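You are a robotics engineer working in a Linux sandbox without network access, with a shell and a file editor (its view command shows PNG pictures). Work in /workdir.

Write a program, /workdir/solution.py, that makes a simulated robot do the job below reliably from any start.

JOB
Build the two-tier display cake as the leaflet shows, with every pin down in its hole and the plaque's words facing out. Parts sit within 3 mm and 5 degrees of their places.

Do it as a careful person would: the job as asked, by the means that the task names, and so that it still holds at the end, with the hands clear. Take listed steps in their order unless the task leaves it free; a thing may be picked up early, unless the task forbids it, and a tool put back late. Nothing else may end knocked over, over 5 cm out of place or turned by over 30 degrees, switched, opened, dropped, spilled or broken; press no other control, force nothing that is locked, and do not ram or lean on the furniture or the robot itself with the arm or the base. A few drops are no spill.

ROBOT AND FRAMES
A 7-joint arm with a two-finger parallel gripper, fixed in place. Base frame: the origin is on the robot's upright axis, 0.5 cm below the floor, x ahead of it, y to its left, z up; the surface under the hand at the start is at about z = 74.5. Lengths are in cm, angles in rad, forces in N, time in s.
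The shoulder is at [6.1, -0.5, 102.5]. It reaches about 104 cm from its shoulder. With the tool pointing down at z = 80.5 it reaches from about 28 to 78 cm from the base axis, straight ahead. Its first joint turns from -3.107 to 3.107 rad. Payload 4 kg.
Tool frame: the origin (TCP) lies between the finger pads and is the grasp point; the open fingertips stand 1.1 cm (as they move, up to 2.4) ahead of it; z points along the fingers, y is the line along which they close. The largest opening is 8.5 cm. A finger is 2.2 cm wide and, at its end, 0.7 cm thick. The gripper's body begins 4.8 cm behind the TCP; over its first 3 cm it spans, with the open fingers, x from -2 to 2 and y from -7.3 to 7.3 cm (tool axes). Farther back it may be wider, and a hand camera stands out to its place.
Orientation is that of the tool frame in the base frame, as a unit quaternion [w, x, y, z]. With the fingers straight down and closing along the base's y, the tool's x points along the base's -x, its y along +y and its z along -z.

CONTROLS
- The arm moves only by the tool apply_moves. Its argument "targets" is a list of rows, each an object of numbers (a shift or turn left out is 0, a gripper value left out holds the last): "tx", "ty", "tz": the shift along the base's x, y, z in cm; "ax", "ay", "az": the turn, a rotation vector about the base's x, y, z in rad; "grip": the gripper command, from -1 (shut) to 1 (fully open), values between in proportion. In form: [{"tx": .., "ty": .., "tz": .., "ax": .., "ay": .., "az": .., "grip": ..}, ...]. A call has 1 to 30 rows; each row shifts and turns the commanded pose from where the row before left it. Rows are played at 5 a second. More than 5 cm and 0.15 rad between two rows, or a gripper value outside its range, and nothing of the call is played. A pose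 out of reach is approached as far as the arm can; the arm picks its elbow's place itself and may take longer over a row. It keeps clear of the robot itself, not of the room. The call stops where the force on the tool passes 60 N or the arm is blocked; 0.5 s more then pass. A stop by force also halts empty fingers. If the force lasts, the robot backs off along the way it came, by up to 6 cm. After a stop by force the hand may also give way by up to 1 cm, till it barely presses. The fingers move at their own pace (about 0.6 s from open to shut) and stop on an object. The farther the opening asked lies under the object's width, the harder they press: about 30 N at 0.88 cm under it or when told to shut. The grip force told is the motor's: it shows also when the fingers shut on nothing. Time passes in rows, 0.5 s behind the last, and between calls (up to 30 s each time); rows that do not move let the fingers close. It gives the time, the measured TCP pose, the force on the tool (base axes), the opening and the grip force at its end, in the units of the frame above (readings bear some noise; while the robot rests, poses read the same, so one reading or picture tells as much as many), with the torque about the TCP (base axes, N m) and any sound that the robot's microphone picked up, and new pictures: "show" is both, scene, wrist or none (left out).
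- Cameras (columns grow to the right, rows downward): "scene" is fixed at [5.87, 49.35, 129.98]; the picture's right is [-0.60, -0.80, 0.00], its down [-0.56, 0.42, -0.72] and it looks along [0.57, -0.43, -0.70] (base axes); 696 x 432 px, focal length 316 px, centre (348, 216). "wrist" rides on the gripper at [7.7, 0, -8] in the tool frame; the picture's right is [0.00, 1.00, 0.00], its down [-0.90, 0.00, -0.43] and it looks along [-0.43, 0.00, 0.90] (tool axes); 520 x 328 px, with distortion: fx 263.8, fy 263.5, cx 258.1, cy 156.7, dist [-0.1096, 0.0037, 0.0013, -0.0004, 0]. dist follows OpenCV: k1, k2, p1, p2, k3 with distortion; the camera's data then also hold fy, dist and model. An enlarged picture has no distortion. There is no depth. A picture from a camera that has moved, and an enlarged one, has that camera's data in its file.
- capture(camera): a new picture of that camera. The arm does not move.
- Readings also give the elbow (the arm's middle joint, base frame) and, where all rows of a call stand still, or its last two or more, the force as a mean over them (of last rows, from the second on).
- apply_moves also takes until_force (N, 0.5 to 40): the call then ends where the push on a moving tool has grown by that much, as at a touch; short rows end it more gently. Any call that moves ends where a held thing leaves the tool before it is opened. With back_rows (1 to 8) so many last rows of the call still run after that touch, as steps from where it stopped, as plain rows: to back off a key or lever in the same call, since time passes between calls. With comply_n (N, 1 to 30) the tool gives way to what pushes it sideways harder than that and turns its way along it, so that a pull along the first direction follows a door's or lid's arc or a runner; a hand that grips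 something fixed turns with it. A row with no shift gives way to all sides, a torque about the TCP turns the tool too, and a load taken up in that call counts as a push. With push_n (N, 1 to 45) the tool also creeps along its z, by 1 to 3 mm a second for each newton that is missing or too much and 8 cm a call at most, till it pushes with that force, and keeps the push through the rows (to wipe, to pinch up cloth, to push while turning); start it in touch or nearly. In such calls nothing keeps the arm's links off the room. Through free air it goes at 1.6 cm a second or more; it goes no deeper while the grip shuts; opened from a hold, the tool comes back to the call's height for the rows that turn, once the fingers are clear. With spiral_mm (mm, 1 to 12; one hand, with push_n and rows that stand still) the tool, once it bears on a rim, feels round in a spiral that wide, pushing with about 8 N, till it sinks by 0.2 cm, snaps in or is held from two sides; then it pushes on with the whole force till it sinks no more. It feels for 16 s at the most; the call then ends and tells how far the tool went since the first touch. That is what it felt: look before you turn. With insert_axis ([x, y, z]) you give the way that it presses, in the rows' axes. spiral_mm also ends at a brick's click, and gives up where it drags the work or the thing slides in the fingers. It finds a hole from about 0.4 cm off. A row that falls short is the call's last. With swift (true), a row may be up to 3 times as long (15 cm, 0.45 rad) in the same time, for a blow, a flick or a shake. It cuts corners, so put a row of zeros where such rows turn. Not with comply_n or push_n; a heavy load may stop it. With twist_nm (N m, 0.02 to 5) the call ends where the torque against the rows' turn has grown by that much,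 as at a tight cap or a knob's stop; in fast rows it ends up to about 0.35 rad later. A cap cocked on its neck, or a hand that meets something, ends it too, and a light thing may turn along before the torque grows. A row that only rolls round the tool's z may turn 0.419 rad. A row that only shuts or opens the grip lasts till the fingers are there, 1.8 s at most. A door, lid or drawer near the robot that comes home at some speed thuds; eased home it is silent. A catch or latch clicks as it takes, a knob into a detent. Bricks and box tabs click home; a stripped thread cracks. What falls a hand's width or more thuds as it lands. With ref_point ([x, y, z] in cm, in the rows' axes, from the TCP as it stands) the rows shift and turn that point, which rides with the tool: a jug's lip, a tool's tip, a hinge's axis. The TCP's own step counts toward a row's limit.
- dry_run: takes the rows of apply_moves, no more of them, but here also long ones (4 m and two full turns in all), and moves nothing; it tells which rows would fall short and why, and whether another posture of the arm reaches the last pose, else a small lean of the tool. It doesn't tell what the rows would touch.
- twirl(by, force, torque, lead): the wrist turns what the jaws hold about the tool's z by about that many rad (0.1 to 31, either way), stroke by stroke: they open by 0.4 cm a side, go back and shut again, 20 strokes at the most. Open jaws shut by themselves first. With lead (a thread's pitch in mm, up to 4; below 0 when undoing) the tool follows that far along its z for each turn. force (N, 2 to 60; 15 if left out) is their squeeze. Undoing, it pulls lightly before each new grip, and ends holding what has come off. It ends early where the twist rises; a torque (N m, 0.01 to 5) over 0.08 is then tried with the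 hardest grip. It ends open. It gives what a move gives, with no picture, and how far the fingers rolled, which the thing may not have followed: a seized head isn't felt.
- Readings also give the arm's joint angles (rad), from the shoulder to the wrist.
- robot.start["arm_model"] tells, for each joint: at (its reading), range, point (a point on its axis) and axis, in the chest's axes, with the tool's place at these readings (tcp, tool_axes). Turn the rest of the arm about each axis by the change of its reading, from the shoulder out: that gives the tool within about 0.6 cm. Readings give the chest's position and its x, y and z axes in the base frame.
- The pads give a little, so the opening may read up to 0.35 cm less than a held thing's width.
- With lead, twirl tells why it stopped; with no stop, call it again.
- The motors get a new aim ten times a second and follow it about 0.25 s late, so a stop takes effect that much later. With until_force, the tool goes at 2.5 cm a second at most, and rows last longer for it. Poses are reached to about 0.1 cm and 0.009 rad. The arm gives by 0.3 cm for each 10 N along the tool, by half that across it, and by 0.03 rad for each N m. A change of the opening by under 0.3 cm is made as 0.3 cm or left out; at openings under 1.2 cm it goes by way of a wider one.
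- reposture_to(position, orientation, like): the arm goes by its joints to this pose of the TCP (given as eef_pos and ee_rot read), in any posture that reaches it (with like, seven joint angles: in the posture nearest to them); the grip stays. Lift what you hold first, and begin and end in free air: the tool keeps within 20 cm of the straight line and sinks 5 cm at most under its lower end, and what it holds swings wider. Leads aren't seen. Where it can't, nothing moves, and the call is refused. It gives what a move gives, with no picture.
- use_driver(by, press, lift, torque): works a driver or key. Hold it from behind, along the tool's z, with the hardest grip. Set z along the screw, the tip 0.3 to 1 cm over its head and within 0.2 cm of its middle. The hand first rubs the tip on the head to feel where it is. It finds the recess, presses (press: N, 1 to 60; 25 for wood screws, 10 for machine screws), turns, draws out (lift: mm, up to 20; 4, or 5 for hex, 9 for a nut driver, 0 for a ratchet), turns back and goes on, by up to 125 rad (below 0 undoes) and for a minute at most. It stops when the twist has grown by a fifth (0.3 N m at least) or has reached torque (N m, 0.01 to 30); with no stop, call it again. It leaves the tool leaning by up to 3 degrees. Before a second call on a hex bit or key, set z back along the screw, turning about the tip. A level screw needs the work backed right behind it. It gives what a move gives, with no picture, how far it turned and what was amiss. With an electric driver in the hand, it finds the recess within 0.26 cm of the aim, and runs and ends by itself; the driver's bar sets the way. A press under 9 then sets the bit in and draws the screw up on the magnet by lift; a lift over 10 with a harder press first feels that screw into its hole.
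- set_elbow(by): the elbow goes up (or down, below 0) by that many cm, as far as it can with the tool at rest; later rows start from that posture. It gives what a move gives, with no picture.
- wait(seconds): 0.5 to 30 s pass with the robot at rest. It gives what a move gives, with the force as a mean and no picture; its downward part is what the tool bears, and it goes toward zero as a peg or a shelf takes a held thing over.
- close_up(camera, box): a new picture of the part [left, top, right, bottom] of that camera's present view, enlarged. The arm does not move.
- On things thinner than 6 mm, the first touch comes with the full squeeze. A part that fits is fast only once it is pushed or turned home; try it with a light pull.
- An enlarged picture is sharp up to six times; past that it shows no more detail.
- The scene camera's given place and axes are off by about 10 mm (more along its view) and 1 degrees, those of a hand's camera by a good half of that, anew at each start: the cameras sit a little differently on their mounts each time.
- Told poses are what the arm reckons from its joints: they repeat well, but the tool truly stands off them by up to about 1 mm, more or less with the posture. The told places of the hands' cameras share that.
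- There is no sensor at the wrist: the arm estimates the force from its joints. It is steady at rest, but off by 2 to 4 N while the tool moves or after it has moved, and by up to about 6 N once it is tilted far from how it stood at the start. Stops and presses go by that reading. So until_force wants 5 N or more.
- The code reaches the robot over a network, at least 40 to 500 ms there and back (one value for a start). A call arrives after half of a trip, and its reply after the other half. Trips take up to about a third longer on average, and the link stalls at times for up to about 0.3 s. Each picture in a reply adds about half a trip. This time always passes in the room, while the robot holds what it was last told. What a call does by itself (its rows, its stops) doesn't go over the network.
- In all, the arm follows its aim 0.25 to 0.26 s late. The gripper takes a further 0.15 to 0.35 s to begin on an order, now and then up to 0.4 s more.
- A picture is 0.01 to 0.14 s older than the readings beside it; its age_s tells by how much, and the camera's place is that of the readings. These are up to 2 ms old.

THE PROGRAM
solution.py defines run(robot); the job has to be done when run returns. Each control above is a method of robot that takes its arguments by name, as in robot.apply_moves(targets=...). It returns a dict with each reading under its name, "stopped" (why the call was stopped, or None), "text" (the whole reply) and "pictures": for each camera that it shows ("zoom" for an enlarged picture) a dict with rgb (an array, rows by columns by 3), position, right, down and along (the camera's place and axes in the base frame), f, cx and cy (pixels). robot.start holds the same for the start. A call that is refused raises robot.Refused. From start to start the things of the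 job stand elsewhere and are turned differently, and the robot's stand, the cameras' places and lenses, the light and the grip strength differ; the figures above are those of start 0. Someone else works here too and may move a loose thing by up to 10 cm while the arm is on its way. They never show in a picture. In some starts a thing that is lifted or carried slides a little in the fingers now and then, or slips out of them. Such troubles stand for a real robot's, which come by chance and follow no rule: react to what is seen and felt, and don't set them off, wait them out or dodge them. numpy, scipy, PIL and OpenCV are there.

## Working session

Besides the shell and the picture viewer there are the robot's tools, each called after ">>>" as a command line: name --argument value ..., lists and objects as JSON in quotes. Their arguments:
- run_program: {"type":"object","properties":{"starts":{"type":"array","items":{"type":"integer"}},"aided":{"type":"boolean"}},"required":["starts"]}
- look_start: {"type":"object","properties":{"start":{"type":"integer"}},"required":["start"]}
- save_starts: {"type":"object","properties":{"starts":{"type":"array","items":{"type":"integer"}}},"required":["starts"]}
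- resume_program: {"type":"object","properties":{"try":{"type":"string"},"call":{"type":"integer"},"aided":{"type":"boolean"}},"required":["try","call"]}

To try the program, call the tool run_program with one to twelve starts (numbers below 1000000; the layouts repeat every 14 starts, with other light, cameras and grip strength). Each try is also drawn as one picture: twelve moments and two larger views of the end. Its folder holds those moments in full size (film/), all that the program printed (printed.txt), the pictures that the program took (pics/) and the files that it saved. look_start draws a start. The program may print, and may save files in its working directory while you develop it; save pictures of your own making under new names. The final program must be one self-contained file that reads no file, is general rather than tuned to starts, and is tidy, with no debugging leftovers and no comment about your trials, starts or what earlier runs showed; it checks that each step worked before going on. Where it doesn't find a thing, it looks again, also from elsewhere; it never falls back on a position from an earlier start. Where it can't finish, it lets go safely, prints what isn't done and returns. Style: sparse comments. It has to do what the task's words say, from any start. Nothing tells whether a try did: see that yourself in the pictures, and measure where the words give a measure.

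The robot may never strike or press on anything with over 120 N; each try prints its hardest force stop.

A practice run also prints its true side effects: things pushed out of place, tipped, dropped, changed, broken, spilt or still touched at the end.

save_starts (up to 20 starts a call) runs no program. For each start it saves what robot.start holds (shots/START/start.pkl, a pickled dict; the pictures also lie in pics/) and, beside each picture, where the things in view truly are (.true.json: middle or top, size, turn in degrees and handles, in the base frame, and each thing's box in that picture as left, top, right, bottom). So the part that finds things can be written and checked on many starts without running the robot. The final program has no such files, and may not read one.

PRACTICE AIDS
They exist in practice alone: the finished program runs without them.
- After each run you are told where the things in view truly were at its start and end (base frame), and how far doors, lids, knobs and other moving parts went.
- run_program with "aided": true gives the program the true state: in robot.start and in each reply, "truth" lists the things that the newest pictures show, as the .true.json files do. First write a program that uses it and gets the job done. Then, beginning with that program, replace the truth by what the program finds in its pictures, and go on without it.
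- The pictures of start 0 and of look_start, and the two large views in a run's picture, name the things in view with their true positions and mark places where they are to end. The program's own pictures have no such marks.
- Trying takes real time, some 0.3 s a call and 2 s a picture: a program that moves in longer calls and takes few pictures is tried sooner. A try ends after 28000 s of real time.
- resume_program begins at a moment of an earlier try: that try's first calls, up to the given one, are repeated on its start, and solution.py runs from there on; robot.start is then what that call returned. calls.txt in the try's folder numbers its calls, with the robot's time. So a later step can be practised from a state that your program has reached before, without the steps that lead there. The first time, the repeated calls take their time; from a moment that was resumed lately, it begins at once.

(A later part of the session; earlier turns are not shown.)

```bash
cd /workdir && cat dev/src/40_shape.py dev/src/50_chart.py dev/src/60_move.py
```

```text
# ---------------------------------------------------------------- the parts
# A part's frame lies where its pin meets its body, with z up; the plaque's words face along x.

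PIN_LENGTH = 1.2


@dataclass(eq=False)
class Piece:
    """A convex piece of a part: turned from a profile of (height, radius), or flat between faces at some x."""
    colour: str
    profile: list
    faces: tuple = ()

    @cached_property
    def points(self):
        if self.faces:
            return np.array([[x, y, h] for h, r in self.profile for x in self.faces for y in (-r, r)])
        return np.vstack([at_height(r * heading(circle(40)), h) for h, r in self.profile])

    @property
    def tinted(self):
        return self.colour not in ("white", "any")

    def radius(self, height):
        return np.interp(height, *np.transpose(self.profile), left=0, right=0)

    def heights(self, count):
        return np.linspace(self.profile[0][0], self.profile[-1][0], 2 * count + 1)[1::2]


@dataclass
class Grip:
    """Ways to hold a part at one height.

    spots: where that place lies on the pads, from their tips and off their middle.
    angles, skews: in degrees, between the part's axis and the fingers, and between it and the pads.
    """
    height: float
    spots: list
    angles: list
    skews: tuple = (0,)
    cost: float = 0.0


@dataclass(eq=False)
class Kind:
    """A kind of part: pieces from the pin up, the height of its middle, and the tilts in which it rests."""
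    name: str
    pieces: list
    middle: float
    rests: tuple
    grips: list
    symmetry: int = 24

    @property
    def body(self):
        return self.pieces[-1]

    @property
    def round(self):
        return self.middle < 1.4

    @cached_property
    def points(self):
        return np.vstack([piece.points for piece in self.pieces])

    @cached_property
    def reach(self):
        return norm(self.points - self.middle * UP, axis=1).max()

    def centre(self, pose):
        return pose.p + self.middle * pose.z

    def about(self, centre, turn):
        return Pose(centre - self.middle * turn[..., 2], turn)

    def resting(self, ground, yaw, tilt):
        """Poses of the part on points of the ground."""
        turn = rot_z(yaw) @ rot(rad(tilt) * LEFT)
        lowest = ((self.points - self.middle * UP) @ rot(rad(tilt) * LEFT)[2]).min()
        return self.about(ground - lowest * UP, turn)


def fruit(name, colour, profile, middle, rests):
    return Kind(name, [THIN_PIN, Piece(colour, profile)], middle, rests, [
        Grip(middle, [(0.95, 0), (0.7, 0), (0.5, 0), (0.5, 0.25)], range(10, 56, 5)),
        Grip(middle, [(0.6, 0)] + ANYWHERE, range(-172, 180, 15), (0, -14, 14, -28, 28, -40, 40), 0.05),
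        Grip(middle, ANYWHERE, range(-180, 180, 30), (-70, 70, -88, 88), 0.5)])


ANYWHERE = [(0.95, 0), (0.9, 0.5), (0.9, -0.5)]
FROM_THE_SIDE = [sign * angle for angle in range(45, 136, 15) for sign in (1, -1)]
THIN_PIN = Piece("white", [(-PIN_LENGTH, 0.12), (-0.87, 0.2), (0, 0.2)])
BALL = [(1.25 + 1.35 * np.sin(a), 1.35 * np.cos(a)) for a in np.linspace(-1.35, 1.55, 21)]
BERRY = [(0.1, 0.4), (0.2, 0.79), (0.35, 1.03), (0.55, 1.23), (0.8, 1.33), (1.1, 1.345), (1.5, 1.3), (2.0, 1.12),
         (2.5, 0.88), (2.9, 0.66), (3.15, 0.36), (3.28, 0.1)]
STRAWBERRY = fruit("strawberry", "red", BERRY, 1.2, (87, 110))
GREEN_BALL = fruit("green melon ball", "green", BALL, 1.25, (60, 85, 111, 144, 180))
ORANGE_BALL = fruit("orange melon ball", "orange", BALL, 1.25, GREEN_BALL.rests)
PLAQUE = Kind("plaque", [Piece("white", [(-PIN_LENGTH, 1.98), (-0.85, 2.2), (0, 2.2)], (-0.15, 0.15)),
                         Piece("any", [(0, 3.6), (3.1, 3.6)], (-0.15, 0.15))],
              1.55, (), [Grip(2.3, [(1.2, 0), (0.7, 0)], range(-39, 40, 3))], 1)
PILLAR = Kind("pillar", [Piece("white", [(-PIN_LENGTH, 0.26), (-0.83, 0.4), (0, 0.4)]),
                         Piece("white", [(0, 1.0), (0.3, 1.0), (0.65, 0.77)]),
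                         Piece("white", [(0.65, 0.77), (3.85, 0.77)]),
                         Piece("white", [(3.85, 0.77), (4.7, 1.0), (5.0, 1.0)])],
              2.5, (0, 90), [Grip(4.85, [(1.1, 0)], range(-40, 41, 10)),
                              Grip(2.3, [(0.65, 0), (0.4, 0.45)], FROM_THE_SIDE, cost=0.3)])
CANDLE = Kind("candle", [THIN_PIN, Piece("white", [(0, 0.45), (0.5, 0.68), (0.6, 0.68)]),
                         Piece("blue", [(0.6, 0.37), (5.6, 0.37)])],
              3.1, (93,), [Grip(4.3, [(1.2, 0)], range(-40, 41, 10)),
                           Grip(2.8, [(0.36, 0), (0.2, 0.75)], FROM_THE_SIDE, cost=0.3)])
SMALL_CAKE = Kind("small cake", [Piece("white", [(-PIN_LENGTH, 4.0), (0, 4.0)]), Piece("white", [(0, 5.8), (0.4, 5.8)]),
                                 Piece("pink", [(0.4, 5.2), (4.7, 5.2)]),
                                 Piece("any", [(4.7, 1.0), (6.3, 1.8), (8.6, 0.1)])],
                  4.7, (0,), [Grip(6.4, [(1.0, 0), (0.6, 0)], range(-45, 46, 15))], 3)


# ---------------------------------------------------------------- outlines of parts in pictures

def edge_score(kind, poses, views):
    """For many poses: how clearly the views show the sides of each piece where they would be."""
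    total = 0
    for piece in kind.pieces:
        heights = piece.heights(5)
        radius = piece.radius(heights)[:, None]
        margin = min(0.25, 0.6 * radius.max())
        found, looked = 0.5, 3.0
        for view, side in product(views, (-1, 1)):
            axis = poses.carry(outer(heights, UP))
            sight = unit(view.origin - axis)
            out = side * unit(np.cross(poses.z[:, None], sight))
            inside, outside = (view.project(axis + (radius + shift) * out) for shift in (-margin, margin))
            layer = view.layer(piece.colour)
            score = view.sample(layer, inside) * view.contrast(inside, outside)
            if piece.tinted:
                score *= 1 - 0.5 * view.sample(layer, outside)
            shown = view.sample(view.free, inside)
            if piece is not kind.body and kind.round:
                to_body = kind.centre(poses)[:, None] - axis
                shown *= (dot(to_body, sight) < 0) | (norm(np.cross(to_body, sight), axis=-1) > 1.4)
            found, looked = found + (shown * score).sum(1), looked + shown.sum(1)
        total = total + found / looked
    return total / len(kind.pieces)


def pin_evidence(kind, poses, view):
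    """For many poses of a fruit: above 0 where a view shows its pin as a pale bar, below 0 where it fails to."""
    axis = poses.carry(outer(np.linspace(-0.15, -1.1, 6), UP))
    sight, to_body = unit(view.origin - axis), kind.centre(poses)[:, None] - axis
    across = unit(np.cross(poses.z[:, None], sight))
    left, *inside, right = (view.project(axis + shift * across) for shift in (-0.3, -0.11, 0, 0.11, 0.3))
    a, colour, b = (view.sample(view.rgb, np.array(pixels)) for pixels in (left, inside, right))
    ground = a + (b - a) * np.clip(dot(colour - a, b - a) / (dot(b - a, b - a) + 1e-6), 0, 1)[..., None]
    bar = (norm(colour - ground, axis=-1) / (norm(ground, axis=-1) + 0.2) * np.where((colour - ground).sum(-1) > 0, 1, 0.5)
           * view.sample(view.layer("pale"), np.array(inside)))
    shown = view.sees(axis) & ((dot(to_body, sight) < 0) | (norm(np.cross(to_body, sight), axis=-1) > 1.45))
    return (shown * ((bar / (bar + 0.08)).mean(0) - 0.2)).mean(1)


def plaque_score(poses, views, margin):
    """For many poses of the plaque: how clearly its faces' borders show, with colour on the front alone."""
    border = np.array([(a, b) for a in (-1, 1) for b in (-0.9, -0.45, 0, 0.45, 0.9)])
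    border = np.r_[border, border[:, ::-1]]
    x, y, z = PLAQUE.body.points.max(0)
    faces = [(AHEAD, [x, 0, z / 2], UP, z / 2), (-AHEAD, [-x, 0, z / 2], UP, z / 2), (UP, [0, 0, z], AHEAD, x)]
    total = 0
    for view, (normal, middle, across, half) in product(views, faces):
        inside, outside = (view.project(poses.carry(middle + border * np.maximum([y + shift, half + shift], 0) @ [LEFT, across]))
                           for shift in (-margin, margin))
        plain = view.sample(view.layer("white"), inside)
        fits = 1 - plain if normal[0] > 0 else plain
        score = view.sample(view.free, outside) * (fits * view.contrast(inside, outside) + fits - 1)
        total = total + ramp(dot(unit(view.origin - poses.p), poses.R @ normal), 0, 0.3) * score.mean(1)
    return total


def outline(kind, pose, view):
    """Visible points of a part's outline: in its frame, with their outward normals and their pieces."""
    scale, pieces = view.scale(kind.centre(pose)), kind.pieces
    pixels = [view.project(pose.carry(piece.points)).astype(np.float32) for piece in pieces]
    hulls = [cv2.convexHull(points, returnPoints=False)[:, 0] for points in pixels]
    found = []
    for number, (piece, flat, hull) in enumerate(zip(pieces, pixels, hulls)):
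        loop = np.r_[hull, hull[0]]
        steps = np.diff(flat[loop], axis=0)
        way = np.r_[0, np.cumsum(norm(steps, axis=1))]
        at = np.linspace(0, way[-1], int(np.clip(way[-1] / scale / 0.12, 8, 70)), endpoint=False)
        points = np.stack([np.interp(at, way, column) for column in piece.points[loop].T], -1)
        normals = unit(steps[np.searchsorted(way[1:-1], at, "right")] @ [[0, -1], [1, 0]])
        world = pose.carry(points)
        shown = view.sees(world)
        for other, other_flat, other_hull in zip(pieces, pixels, hulls):
            if other is not piece:
                depth = np.array([cv2.pointPolygonTest(other_flat[other_hull], tuple(pixel), True)
                                  for pixel in view.project(world)]) / scale
                in_front = (other.heights(1) - piece.heights(1)) * dot(view.origin - world, pose.z) < 0
                shown &= (depth < -0.06) | (in_front & (other.tinted != piece.tinted))
        found.append((points[shown], normals[shown], np.full(shown.sum(), number)))
    return [np.concatenate(column) for column in zip(*found)]


def find_edges(kind, pose, view, reach):
    """The outline's points with the nearest clear edge in the picture for each."""
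    points, normals, numbers = outline(kind, pose, view)
    scale, pieces = view.scale(kind.centre(pose)), kind.pieces
    offsets = np.arange(-int(2 * reach * scale) - 8, int(2 * reach * scale) + 9) / 2
    start = view.project(pose.carry(points))
    rays = start[:, None] + offsets[:, None] * normals[:, None]
    colours = view.sample(view.rgb, rays)
    contrast = norm(colours[:, 8:-4] - colours[:, 4:-8], axis=-1) / (norm(colours, axis=-1).mean(1, keepdims=True) + 0.3)
    match = np.zeros(rays.shape[:2])
    for number, piece in enumerate(pieces):
        match[numbers == number] = view.sample(view.layer(piece.colour), rays[numbers == number])
    tinted = np.array([piece.tinted for piece in pieces])[numbers, None]
    offsets = offsets[6:-6]
    strength = contrast * match[:, :-12] * (1 - 0.6 * tinted * match[:, 12:]) * view.sample(view.free, rays)[:, 12:]
    crest = (contrast >= np.roll(contrast, 1, 1)) & (contrast >= np.roll(contrast, -1, 1))
    best = np.clip((crest * np.sqrt(strength) * np.exp(-0.5 * (offsets / offsets[-1]) ** 2)).argmax(1), 1, len(offsets) - 2)
    rows = np.arange(len(best))
    before, at, after = (contrast[rows, best + k] for k in (-1, 0, 1))
    shift = offsets[best] + np.clip((after - before) / np.maximum(2 * at - before - after, 1e-6), -1, 1) / 4
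    return points, normals, numbers, start + shift[:, None] * normals, ramp(strength[rows, best], 0.012, 0.05)


def fit_outline(kind, pose, views, play=np.ones(6), axes=np.eye(3), sunk=False):
    """Lays a part's outline onto the views; gives the pose and the share of each piece that fits.

    play tells by about how much the given pose can be off along and about the axes; a sunk pin is left out.
    """
    def moved(values):
        return kind.about(kind.centre(pose) + axes @ values[:3], rot(axes @ values[3:6]) @ pose.R)

    def misses(values):
        now = moved(values)
        return np.concatenate([dot((view.project(now.carry(points)) - seen) / view.scale(pose.p) + slip, normals)
                               for view, slip, (points, normals, _, seen, _) in zip(views, values[6:].reshape(-1, 2), edges)])

    values = np.zeros(6 + 2 * len(views))
    doubt = np.r_[play, np.full(2 * len(views), 0.02)]
    for reach in (0.12, 0.1, 0.08) if kind is PLAQUE else (0.4, 0.25, 0.15, 0.1):
        edges = [find_edges(kind, moved(values), view, reach) for view in views]
        numbers, clear = (np.concatenate([edge[k] for edge in edges]) for k in (2, 4))
        clear = clear * (numbers >= sunk)
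        slopes = np.transpose([misses(values + step) - misses(values) for step in 1e-3 * np.eye(len(values))]) * 1e3
        for softness in (1, 0.5, 0.3, 0.25):
            miss = misses(values)
            weights = clear / (1 + (miss / (softness * reach)) ** 2) ** 1.5 / 0.04 ** 2
            values = values - np.linalg.solve((slopes.T * weights) @ slopes + np.diag(doubt ** -2),
                                              slopes.T @ (weights * miss) + values / doubt ** 2)
    good = clear * (abs(misses(values)) < 0.06)
    return moved(values), np.array([(good[numbers == k].sum() + 1) / ((numbers == k).sum() + 3)
                                    for k in range(len(kind.pieces))])


# ---------------------------------------------------------------- maps

class Chart:
    """A square grid seen from above."""
    STEP = 0.25

    def __init__(self, middle, half):
        self.count = int(2 * half / self.STEP) + 1
        self.corner = at_height(middle - half, 0)
        self.points = self.point(np.indices((self.count, self.count)).transpose(1, 2, 0))

    def point(self, cells):
        return self.corner + self.STEP * (cells @ np.eye(2, 3))

    def read(self, image, points):
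        cells = np.clip(np.rint((points - self.corner)[..., :2] / self.STEP).astype(int), 0, self.count - 1)
        return image[cells[..., 0], cells[..., 1]]

    def window(self, middle, radius):
        low, high = (np.maximum((middle - self.corner + r) / self.STEP, 0).astype(int) for r in (-radius, radius))
        return np.s_[low[0]:high[0] + 2, low[1]:high[1] + 2]

    def evidence(self, views, colour, z, cake=None):
        """A colour layer on the level z, as a mean over the views that see each cell."""
        points = at_height(self.points, z)
        total, seen = np.zeros((2, self.count, self.count), np.float32)
        for view in views:
            pixels = view.project(points)
            weight = view.sample(view.free, pixels)
            if cake is not None:
                share = np.maximum(cake[2] - points[..., 2:], 0) / (view.origin[2] - points[..., 2:])
                weight *= (share[..., 0] == 0) | (flat_distance(points + share * (view.origin - points), cake) > 9.4)
            total += weight * view.sample(view.layer(colour), pixels)
            seen += weight
        return np.where(seen > 0.5, total / np.maximum(seen, 0.5), np.float32(colour == "light"))

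    def ring(self, inner, outer_radius):
        reach = int(outer_radius / self.STEP)
        radius = self.STEP * np.hypot(*np.mgrid[-reach:reach + 1, -reach:reach + 1])
        return ((radius >= inner) & (radius <= outer_radius)).astype(np.uint8)

    def ring_mean(self, image, inner, outer_radius):
        ring = self.ring(inner, outer_radius)
        return cv2.filter2D(image, -1, ring / ring.sum())

    def peaks(self, score, least, apart, most=12):
        """The best places of a score, as (score, point)."""
        score, found = score.copy(), []
        while score.max() > least and len(found) < most:
            found.append((score.max(), self.points.reshape(-1, 3)[score.argmax()]))
            window = self.window(found[-1][1], apart)
            score[window] *= flat_distance(self.points[window], found[-1][1]) > apart
        return found


@lru_cache(maxsize=None)
def hand_points(opening, coarse):
    spacings = (1.5, 3.0, 3.8) if coarse else (0.6, 1.5, 2.0)
    fingers, linkage, body = (np.vstack([box_points(box, spacing) for box in boxes])
                              for boxes, spacing in zip(hand_boxes(opening), spacings))
    wrist = (abs(body[:, :2]).max(1) == 3.8)
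    body[wrist, :2] = 3.9 * unit(body[wrist, :2])
    return fingers, np.r_[linkage, body]


class Relief:
    """The height of everything in the way, widened by three margins; spare scales the two small ones."""

    def __init__(self, chart, heights, spare=1.0):
        self.chart, self.spare = chart, spare
        self.tight, self.near, self.far = (cv2.dilate(heights.astype(np.float32), chart.ring(0, margin))
                                           for margin in (0.25 * spare, 0.8 * spare, 2.5))

    def gap(self, heights, points):
        return (points[..., 2] - self.chart.read(heights, points)).min(-1)

    def crowding(self, tool, width, room):
        """0 where a closing hand has ample room, more where it is close to things, infinite where it hits them."""
        fingers, rest = hand_points(round(width + room, 1), False)
        shut = hand_points(round(width, 1), False)[0]
        fingers, rest = tool.carry(np.r_[fingers, shut[shut[:, 2] == shut[:, 2].max()]]), tool.carry(rest)
        hits = (self.gap(self.tight, fingers) < 0.3 * self.spare - 0.2) | (self.gap(self.near, rest) < 0.6 * self.spare)
        close = ramp(self.gap(self.near, fingers), 0.25, -0.3) + ramp(self.gap(self.far, rest), 2.0, -1.0)
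        return np.where(hits, np.inf, close)

    def roomy(self, tool, opening, load=NOTHING, margin=2.0):
        points = np.vstack(hand_points(round(opening, 1), True) + (load,))
        return self.gap(self.far if margin > 1 else self.near, tool.carry(points)) > margin

    def in_sight(self, point, eyes):
        line_of_sight = point + unit(eyes - point)[..., None, :] * np.arange(3.5, 20)[:, None]
        return self.gap(self.near, line_of_sight) > 0.5


# ---------------------------------------------------------------- moving and looking

class Mover:
    """Takes the hand through free air."""

    def __init__(self, arm, camera, kinematics):
        self.arm, self.camera, self.kin = arm, camera, kinematics

    def route(self, goal, relief):
        """A low path to the goal within the working range and clear of all things, or None."""
        kin = self.kin
        ends = kin.split(self.arm.pose), kin.split(goal)
        least = min(kin.slack(self.arm.pose), kin.slack(goal), 0) - 0.04

        def free(a, b, margin):
            poses = kin.arc(a, b, 2)
            return kin.slack(poses).min() > least and relief.roomy(poses, self.arm.opening, self.arm.load, margin).all()

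        def ways_up(end, height):
            for upright, inward in product((1, 0.6, 0), (0, 4, -5, 10, -12, 20)):
                via = np.r_[end[0], end[1] - inward, max(end[2], height), upright * end[3:5], end[5]]
                if free(via, via, 2.0) and (free(end, via, 0.3) or upright == 1 and inward == 0):
                    yield via

        if free(*ends, 2.0):
            return list(kin.arc(*ends))
        for height in min(ends[0][2], ends[1][2]) + np.arange(3, 45, 3):
            for first, second in product(*(islice(ways_up(end, height), 0, 12, 3) for end in ends)):
                if free(first, second, 2.0):
                    return [*kin.arc(ends[0], first), *kin.arc(first, second), *kin.arc(second, ends[1])]
        return None

    def travel(self, goal, relief):
        arm, kin = self.arm, self.kin
        path = self.route(goal, relief)
        if path is None:
            raise Setback("there is no free way for the hand")
        if kin.follow(arm.joints, path) is None or (abs(arm.joints[2]) > 0.9 and not len(arm.load)):
            arm.raise_elbow()
        if kin.follow(arm.joints, path) is None:
            self.untwist(goal, relief)
            path = self.route(goal, relief)
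        if not (path and arm.play(path)):
            raise Setback(f"the arm stopped on its way ({arm.stopped})")

    def untwist(self, goal, relief):
        """Goes by the joints, high above everything, to a tidy posture on the goal's side."""
        arm, kin = self.arm, self.kin
        here, there = (kin.join([azimuth, 54, kin.shoulder[2] + 7, 0, 0, twist])
                       for azimuth, *_, twist in (kin.split(arm.pose), kin.split(goal)))
        arm.play(self.route(here, relief) or line(arm.pose, here))
        for _ in range(3):
            if arm.pose.p[2] > kin.shoulder[2] - 2:
                with suppress(arm.robot.Refused):
                    return arm.reposture(there, kin.tidy_joints(there))
            unwound = rot(-0.9 * arm.joints[6] * kin.forward(arm.joints)[2][6]) @ arm.pose.R
            arm.slide(Pose(at_height(arm.pose.p, there.p[2]), unwound))
            arm.raise_elbow()
            there = there.shifted(4 * UP)
        raise Setback("the arm finds no better posture")

    def viewpoint(self, point, relief, distance, wanted=None, unlike=()):
        """A tool pose that shows a point, from a wanted side or from another side than earlier views."""
        kin, on_tool = self.kin, self.camera.on_tool
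        pans, row = ([-0.55, 0.55], -0.28) if len(self.arm.load) else ([-0.3, 0, 0.3], -0.08)
        lean, side, twist, pan = every(rad([0, 14, 28, 42]), circle(8), rad(np.arange(-150, 151, 25)), pans)
        turn = rot_z(bearing(point - kin.shoulder)) @ rot(lean[:, None] * heading(side)) @ rot_z(twist) @ TOOL_DOWN
        toward = -dot(turn, (unit(outer(pan, AHEAD) + [0, row, 1]) @ on_tool.R.T)[:, None])
        tools = Pose(point + distance * toward - turn @ on_tool.p, turn)
        slack = kin.slack(tools)
        cost = (0.4 * lean + 0.25 * norm(rotvec(turn @ self.arm.pose.R.T), axis=-1) + 0.3 * ramp(slack, 0.4, 0)
                + 0.3 * abs(pan) + 2.0 * ~relief.in_sight(point, point + toward))
        if wanted is None:
            cost += 2 * np.maximum(angle_between(toward, UP) - rad(32), 0)
        else:
            cost += 4 * angle_between(toward, wanted)
        for view in unlike:
            cost += 5 * np.maximum(rad(42) - angle_between(toward, view.origin - point), 0)
        for extra in (0, 5, 10, 18):
            backed = tools.shifted(extra * toward)
            best = [k for k in np.argsort(cost + 99 * (kin.slack(backed) < 0.08))[:150] if cost[k] < cost.min() + 1 + extra / 3]
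            good = (kin.slack(backed[best]) >= 0.08) & relief.roomy(backed[best], self.arm.opening, self.arm.load)
            if good.any():
                return backed[best[good.argmax()]]
        raise Setback("no place to look from")

    def look_at(self, point, relief, distance, radius=None, **options):
        """A wide view toward a point, or a close one of what lies within a radius of it."""
        self.travel(self.viewpoint(point, relief, distance, **options), relief)
        return self.camera.close(point, radius) if radius else self.camera.wide()
```

```bash
cd /workdir && cat dev/src/70_cake.py dev/src/72_find.py dev/src/74_measure.py
```

```text
# ---------------------------------------------------------------- the cakes
# The large cake's frame lies at the middle of its top, with x toward the plaque's slot.

BOARD_HEIGHT, CAKE_HEIGHT = 0.8, 7.8
FRUIT_HOLES = 7.1 * heading(circle(9))
PILLAR_HOLES = 3.6 * heading(circle(3) + rad(60))
TOP_HOLES = np.r_[FRUIT_HOLES, PILLAR_HOLES]
SLOT = np.array([10.8, 0, 2.2 - CAKE_HEIGHT])
UPPER_TIER = 5.0 * UP
CANDLE_HOLES = at_height(3.7 * heading(circle(6) + rad(30)), SMALL_CAKE.middle)


def find_board(views, chart, table):
    """The middle of the cake's top, by its gold board, or None."""
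    gold = chart.evidence(views, "gold", table + BOARD_HEIGHT)
    cream = (ramp(chart.evidence(views, "light", table + CAKE_HEIGHT), 0.85, 1.1)
             * (1 - chart.evidence(views, "gold", table + CAKE_HEIGHT)))
    rim = chart.ring_mean(gold, 10.2, 11.9) - chart.ring_mean(gold, 12.1, 13.8)
    found = chart.peaks(rim * ramp(chart.ring_mean(cream, 0, 8), 0.1, 0.4), 0.2, 25, 1)
    return at_height(found[0][1], table + CAKE_HEIGHT) if found else None


def pair_holes(view, pixels, places, reach):
    """Indices of the places that have a seen hole within reach, and the pixels of these holes."""
    if not len(pixels) or not len(places):
        return np.zeros(0, int), np.zeros((0, 2))
    off = norm(view.on_level(pixels, places[:, 2:]) - places[:, None], axis=-1)
    matched = np.flatnonzero(off.min(1) < reach)
    return matched, pixels[off.argmin(1)[matched]]


def match_holes(view, near, pattern, stretch):
    """The pose in which a flat pattern of holes is seen about a point, or None."""
    points = view.on_level(view.holes(near), near[2])
    seen = points[flat_distance(points, near) < norm(pattern[0]) + 4] @ [1, 1j, 0]
    model = pattern @ [1, 1j, 0]
    i, j, k = every(range(len(seen)), range(len(seen)), range(3))
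    if len(seen) < 0.66 * len(model):
        return None
    turn = (seen[j] - seen[i]) / (model[k + 3] - model[k])
    middle = seen[i] - turn * model[k]
    off = abs((middle[:, None] + turn[:, None] * model)[..., None] - seen).min(-1)
    score = ramp(off, 0.8, 0.1).mean(1) * (abs(abs(turn) - 1) < stretch)
    best = score.argmax()
    if score[best] < 0.6:
        return None
    return Pose(np.array([middle[best].real, middle[best].imag, near[2]]), rot_z(np.angle(turn[best])))


def calibrate(views, mount, top):
    """Fits the camera's mount and the bare cake's pose to its twelve holes; None if they disagree."""
    found = [(view, pose) for view in views if (pose := match_holes(view, top, TOP_HOLES, 0.15))]
    if len(found) < 4:
        return None
    yaw = np.angle(sum(np.exp(3j * bearing(pose.x)) for _, pose in found)) / 3
    pairs = [(view, *pair_holes(view, view.holes(top), Pose(pose.p, rot_z(yaw)).carry(TOP_HOLES), 1.3))
             for view, pose in found]

    def misses(values):
        mount.set(values[:6])
        places = Pose(values[6:9], rot_z(values[9])).carry(TOP_HOLES)
        return np.concatenate([(view.project(places[index]) - pixels).ravel() for view, index, pixels in pairs]
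                              + [values[:3] / 2, values[3:6] / 0.04])

    fit = least_squares(misses, np.r_[np.zeros(6), top, yaw], loss="soft_l1")
    if np.percentile(abs(fit.fun), 92) > 1.5:
        return None
    places = Pose(fit.x[6:9], rot_z(fit.x[9])).carry(TOP_HOLES)
    pairs = [(view, *pair_holes(view, view.holes(top), places, 0.6)) for view in views]
    values = least_squares(misses, fit.x, loss="soft_l1", f_scale=0.5).x
    mount.set(values[:6])
    return Pose(values[6:9], rot_z(values[9]))


def slot_score(view, slot):
    """How clearly a view shows the lines of the slot at a pose."""
    points = slot.carry(outer(np.arange(-0.5, 0.5, 0.04), AHEAD)[:, None] + outer(np.arange(-1.5, 1.6, 0.3), LEFT))
    light = view.sample(view.layer("light"), view.project(points)).mean(1)
    return abs(np.diff(light)).sum() / (light.mean() + 0.2)


def seen_holes(view, places, reach):
    """The places that show as holes in a view, each as (view, place, pixel)."""
    index, pixels = pair_holes(view, view.holes(places.mean(0)), places, reach) if len(places) else ([], [])
    return [(view, places[k], pixel) for k, pixel in zip(index, pixels)]


def fit_marks(marks, pivot, play, axes=np.eye(3)):
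    """The move about a pivot that brings places onto their pixels, and how far each then misses."""
    def move(values):
        turn = rot(axes @ values[3:])
        return Pose(pivot + axes @ values[:3] - turn @ pivot, turn)

    def misses(values):
        places = move(values).carry(np.array([place for _, place, _ in marks]))
        return np.array([(view.project(place) - pixel) / view.scale(place) for place, (view, _, pixel) in zip(places, marks)])

    values = play * least_squares(lambda x: np.r_[misses(x * play).ravel() / 0.04, x], np.zeros(6), loss="soft_l1").x
    return move(values), norm(misses(values), axis=1)


# ---------------------------------------------------------------- the other things

LEAFLET_WIDTH, LEAFLET_HEIGHT, LEAFLET_SLOPE = 42.0, 26.5, rad(60)
LEAFLET_PLAN = [-10.05, 5.3]  # where its round picture of the cake from above is printed
RACK_HEIGHT = 2.0
FARTHEST_PART = 100.0


def find_leaflet(views, table, cake):
    """The middle of the leaflet's foot (x points behind it), from features seen twice; or None."""
    sift, points = cv2.SIFT_create(), [NOTHING]
    features = [(view, *sift.detectAndCompute(np.clip(view.layer("light") * 160, 0, 255).astype(np.uint8),
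                                              view.free.astype(np.uint8))) for view in views]
    for (a, keys_a, text_a), (b, keys_b, text_b) in combinations([f for f in features if len(f[1]) > 2], 2):
        matches = [m for m, other in cv2.BFMatcher().knnMatch(text_a, text_b, k=2) if m.distance < 0.8 * other.distance]
        if matches:
            rays = np.array([a.ray(np.array([keys_a[m.queryIdx].pt for m in matches])),
                             b.ray(np.array([keys_b[m.trainIdx].pt for m in matches]))])
            met, miss = meeting_points([a.origin, b.origin], rays)
            points.append(met[(miss < 0.12) & (dot(*rays) < 0.98) & (abs(met[:, 2] - table - 14) < 13)])
    points = np.vstack(points)
    points = points[(flat_distance(points, cake) > 12.5) & (flat_distance(points, cake) < 80)]
    behind = heading(circle(720))
    feet = behind @ points.T - (points[:, 2] - table) / np.tan(LEAFLET_SLOPE)
    votes = np.array([np.convolve(np.histogram(row, 1000, (-150, 150))[0], [1, 2, 1], "same") for row in feet])
    way, step = np.unravel_index(votes.argmax(), votes.shape)
    on_sheet = abs(feet[way] - (step * 0.3 - 149.85)) < 0.4
    if on_sheet.sum() < 25:
        return None
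    sheet = Pose(np.median(points[on_sheet], 0), rot_z(circle(720)[way]))
    foot = at_height(sheet.p + sheet.x * (np.median(feet[way][on_sheet]) - sheet.p @ sheet.x), table)
    feet = foot + outer(np.arange(-20, 20, 0.2), sheet.y)
    upward = np.cos(LEAFLET_SLOPE) * sheet.x + np.sin(LEAFLET_SLOPE) * UP

    def printed(radius):
        ring = feet[:, None] + (LEAFLET_PLAN + radius * heading(circle(24))[:, :2]) @ [sheet.y, upward]
        return sum(view.sample(view.free * (1 - view.layer("white")), view.project(ring)).sum(1) for view in views)

    return Pose(feet[np.argmax(printed(3.1) - printed(4.0))], sheet.R)


def squared_off(patch, outline):
    """The rectangle that most of a patch's outline follows, or the patch itself if there is none."""
    def sides(way):
        spread = outline @ way
        counts = np.convolve(np.bincount(np.rint(spread - spread.min()).astype(int)), [1, 2, 1], "same")
        half = len(counts) // 2
        ends = [counts[:half].argmax(), half + counts[half:].argmax()]
        return counts[ends].sum(), outer(spread.min() + ends + [0.7, -0.7], way)

    (_, a), (_, b) = max(((sides(heading(angle)[:2]), sides(heading(angle + np.pi / 2)[:2]))
                          for angle in rad(np.arange(90))), key=lambda pair: pair[0][0] + pair[1][0])
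    corners = np.array([a[0] + b[0], a[0] + b[1], a[1] + b[1], a[1] + b[0]])
    square = cv2.fillConvexPoly(np.zeros_like(patch), np.rint(corners).astype(np.int32), 1)
    return square if (square & patch).sum() > 0.9 * patch.sum() else patch


class Finder:
    """Finds the loose things in a set of views; each finder gives (score, point), best first."""

    def __init__(self, views, chart, cake, leaflet):
        self.views, self.chart, self.cake, self.table = views, chart, cake, cake[2] - CAKE_HEIGHT
        self.from_cake = flat_distance(chart.points, cake)
        self.bare = self.seen("bare", 0)
        if leaflet is not None:
            local = leaflet.inverse().carry(chart.points)
            self.bare *= (local[..., 0] < 0) | (abs(local[..., 1]) > LEAFLET_WIDTH / 2 + local[..., 0] / 3)
        self.on_table = np.maximum(ramp(chart.ring_mean(self.bare, 0, 7), 0.15, 0.3), self.from_cake < 14)
        self.on_table *= self.table_top() * (norm(chart.points, axis=-1) < FARTHEST_PART)
        self.racks, self.stands = self.find_racks()
        self.near_rack = chart.ring_mean(self.racks.astype(np.float32), 0, 3) > 0.05
        self.on_table[self.near_rack] = 1
        self.ground = np.select([self.from_cake < 9.1, self.from_cake < 12, self.racks], [CAKE_HEIGHT, BOARD_HEIGHT, RACK_HEIGHT])

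    def seen(self, colour, *heights):
        """The cells that show a colour on all of the heights above the table."""
        return np.min([self.chart.evidence(self.views, colour, self.table + z, self.cake) for z in heights], 0)

    def best(self, score, least, apart, height):
        height = np.broadcast_to(height, score.shape)
        return [(value, at_height(point, self.table + self.chart.read(height, point)))
                for value, point in self.chart.peaks(score * self.on_table, least, apart)]

    def spot(self, image, radius, inner, outer_radius):
        return self.chart.ring_mean(image, 0, radius) - self.chart.ring_mean(image, inner, outer_radius)

    def table_top(self):
        """The convex area of all bare surface that joins up with the cake, and a little more."""
        chart = self.chart
        wide = cv2.morphologyEx((chart.ring_mean(self.bare, 0, 1.5) > 0.4).astype(np.uint8), cv2.MORPH_OPEN, chart.ring(0, 2))
        labels = cv2.connectedComponents(wide | (self.from_cake < 20))[1]
        hull = cv2.convexHull(np.argwhere(labels == chart.read(labels, self.cake))[:, ::-1].astype(np.int32))
        return cv2.dilate(cv2.fillConvexPoly(np.zeros_like(wide), hull, 1), chart.ring(0, 2))

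    def find_racks(self):
        chart = self.chart
        wood = ((self.seen("wood", 0.1, RACK_HEIGHT - 0.3) > 0.45) & (self.from_cake > 12.3)).astype(np.uint8)
        wood = cv2.morphologyEx(wood, cv2.MORPH_CLOSE, chart.ring(0, 0.8))
        wood = cv2.morphologyEx(wood, cv2.MORPH_OPEN, chart.ring(0, 1.6))
        covered, stands = np.zeros_like(wood), []
        for outline in cv2.findContours(wood, cv2.RETR_EXTERNAL, cv2.CHAIN_APPROX_NONE)[0]:
            area, rim = cv2.contourArea(outline) * chart.STEP ** 2, chart.point(outline[:, 0, ::-1])
            if 18 < area < 900 and chart.read(self.on_table, rim).mean() > 0.7:
                covered |= squared_off(cv2.drawContours(np.zeros_like(wood), [outline], 0, 1, -1), outline[:, 0])
                if area < 70:
                    stands.append(rim.mean(0))
        return covered > 0, stands

    def fruit(self, colour):
        return self.best(self.spot(self.seen(colour, self.ground + 1.35), 1.2, 1.6, 2.1), 0.25, 2.3, self.ground + 1.35)

    def small_cakes(self):
        return self.best(self.spot(self.seen("pink", 3.0, 5.8), 4.7, 5.5, 7), 0.25, 11, 5.9)

    def standing_plaques(self):
        red = self.spot(self.seen("red", 3.2, 5.0), 3.5, 4.5, 6)
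        return ([(1.0, at_height(stand, self.table + 3.9)) for stand in self.stands]
                + self.best(red * self.near_rack, 0.02, 8, 3.9))

    def lying_plaques(self):
        red = cv2.morphologyEx(self.seen("red", self.ground + 0.4), cv2.MORPH_CLOSE, self.chart.ring(0, 1.2))
        return self.best(self.spot(red, 3.2, 4.2, 5), 0.3, 8, self.ground + 0.2) + self.white_things(1.2, 0.2)

    def standing_pillars(self):
        light = np.minimum(self.seen("light", 6.2), 1.3)
        rim = np.min([np.roll(light, np.rint(3 * heading(angle)[:2]).astype(int), (0, 1)) for angle in circle(8)], 0)
        plain = self.chart.ring_mean(self.seen("plain", 6.2), 1, 2) > 0.45
        return self.best((rim - self.chart.ring_mean(light, 0, 0.3)) * plain * (self.from_cake > 10), 0.15, 1.9, 3.7)

    def white_things(self, radius, height):
        light = self.seen("light", self.ground + height)
        narrow, wide = (cv2.morphologyEx(light, cv2.MORPH_OPEN, self.chart.ring(0, r)) for r in (radius, 2.6))
        return self.best(self.chart.ring_mean(narrow - wide, 0, 2.2) * (self.seen("plain", self.ground + height) > 0.6),
                         0.05, 4, self.ground + height)

    def standing_candles(self):
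        return self.best(self.spot(self.seen("blue", 3.3, 5.2, 7.2), 0.3, 1, 2) * self.near_rack, 0.12, 2.5, 5.1)

    def lying_candles(self):
        return self.best(self.chart.ring_mean(self.seen("blue", self.ground + 0.5) ** 3, 0, 2.4), 0.04, 4, self.ground + 0.5)


# ---------------------------------------------------------------- measuring parts

def refit(kind, pose, views, play, axes=np.eye(3), sunk=False):
    """A part's pose as the views show it, if that is close to a given pose; else None."""
    if kind is SMALL_CAKE:
        marks = [mark for view in views for mark in seen_holes(view, pose.carry(CANDLE_HOLES), 1.2)]
        if len(marks) < 2:
            return None
        move, misses = fit_marks(marks, pose.p + kind.grips[0].height * pose.z, np.array(play), axes)
        return move @ pose if np.median(misses) < 0.15 else None
    pose, shares = fit_outline(kind, pose, views, play, axes, sunk)
    return pose if shares[1:].mean() > 0.45 else None


def pin_shows(kind, pose, views, times):
    evidence = np.array([pin_evidence(kind, pose[None], view)[0] for view in views])
    return (evidence > 0.15).sum() >= times + (evidence < -0.08).sum()


def blob_centre(view, colour, near):
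    """The pixel at the middle of the fruit-sized patch of a colour that is nearest to a point, or None."""
    scale = view.scale(near)
    step = scale / 8
    small = cv2.resize(view.rgb, None, fx=1 / step, fy=1 / step, interpolation=cv2.INTER_AREA)
    match = cv2.resize(view.layer(colour), None, fx=1 / step, fy=1 / step, interpolation=cv2.INTER_AREA)
    middles = (view.project(near) + 0.5) / step - 0.5 + np.stack(every(*[np.arange(-18, 19)] * 2), -1)
    inside, outside = (middles[:, None] + 8 * radius * heading(circle(24))[:, :2] for radius in (1.12, 1.55))
    a, b = view.sample(small, inside), view.sample(small, outside)
    edge = np.tanh(6 * norm(a - b, axis=-1) / (norm(a + b, axis=-1) + 0.3))
    filled = view.sample(match, inside)
    score = (filled * edge).mean(1) * filled.mean(1) ** 2
    best = np.argmax(score - 0.008 * norm(middles - middles.mean(0), axis=1))
    return (middles[best] + 0.5) * step - 0.5 if score[best] > 0.25 else None


def best_fit(kind, guesses, views, tries=3):
    """Fits the most promising of many guessed poses; None if none of them fits."""
    def merit(poses):
        return edge_score(kind, poses, views) + sum(pin_evidence(kind, poses, view) / 3 for view in views if kind.round)

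    score, fits = merit(guesses), []
    for _ in range(tries):
        guess = guesses[score.argmax()]
        score[(dot(guesses.z, guess.z) > 0.99) & (norm(guesses.p - guess.p, axis=1) < 1.0)] = -9
        pose, shares = fit_outline(kind, guess, views, sunk=guess.z[2] > 0.99)
        fits.append((shares.mean() + merit(pose[None])[0], shares, pose))
    _, shares, pose = max(fits, key=lambda fit: fit[0])
    return pose if shares[1:].mean() > 0.5 else None


def measure_fruit(kind, near, views):
    pixels = [blob_centre(view, kind.body.colour, near) for view in views]
    seen = [(view.origin, view.ray(pixel)) for view, pixel in zip(views, pixels) if pixel is not None]
    if len(seen) < 2:
        return None
    pose = kind.about(meeting_points(*np.swapaxes(seen, 0, 1))[0], np.eye(3))
    height = np.linspace(-1, 1, 5000)
    turns = rot(swing(UP, at_height(heading(2.39996 * np.arange(5000)) * np.sqrt(1 - height ** 2)[:, None], height)))
    for tries in (1, 3):
        pose = pose and best_fit(kind, kind.about(kind.centre(pose), turns), views, tries)
    if pose is None or pin_shows(kind, pose, views, 1 if pose.z[2] > 0.43 or kind is STRAWBERRY else 2):
        return pose
    if len(seen) > 3 and not pin_shows(kind, pose, views, 1):  # a pin that shows from no side is in a hole
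        return refit(kind, kind.about(kind.centre(pose), np.eye(3)), views, [1, 1, 1, 0.01, 0.01, 0.01], sunk=True)
    return None


def square(middle, half, step):
    return middle + np.stack(every(*[np.arange(-half, half + 0.01, step)] * 2, [0]), -1)


def measure_plaque(guesses, views):
    pose = guesses[plaque_score(guesses, views, 0.25).argmax()]
    for half, turn in ((0.6, 0.12), (0.15, 0.03)):
        turns = rot_z(np.linspace(-turn, turn, 9)) @ pose.R
        guesses = Pose.gather([PLAQUE.about(square(PLAQUE.centre(pose) + rise * UP, half, half / 6)[:, None], turns)
                               for rise in (0, -0.08, 0.08)])
        pose = guesses[plaque_score(guesses, views, 0.08).argmax()]
    return refit(PLAQUE, pose, views, [0.1, 0.1, 0.1, 0.003, 0.003, 0.02], sunk=True)


def measure(kind, near, ground, views):
    """The pose of a part whose middle is near a point above a ground's height, or None."""
    if kind.round:
        return measure_fruit(kind, near, views)
    if kind is SMALL_CAKE:
        top = next(filter(None, (match_holes(view, near, CANDLE_HOLES, 0.08) for view in views)), None)
        return top and refit(kind, kind.about(top.p, top.R), views, [1, 1, 0.3, 0.02, 0.02, 1])
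    if near[2] - ground < 1.25:
        guesses = Pose.gather([kind.resting(square(at_height(near, ground), 2.4, 0.3)[:, None], circle(48), tilt)
                               for tilt in kind.rests[-1:] or (-90, 90)])
    elif kind is PLAQUE:
        guesses = Pose.gather([kind.about(square(near, 2.0, 0.25)[:, None], rot_z(circle(60)))])
    else:
        guesses = kind.about(square(near, 1.3, 0.1), np.eye(3))
    return measure_plaque(guesses, views) if kind is PLAQUE else best_fit(kind, guesses, views)
```

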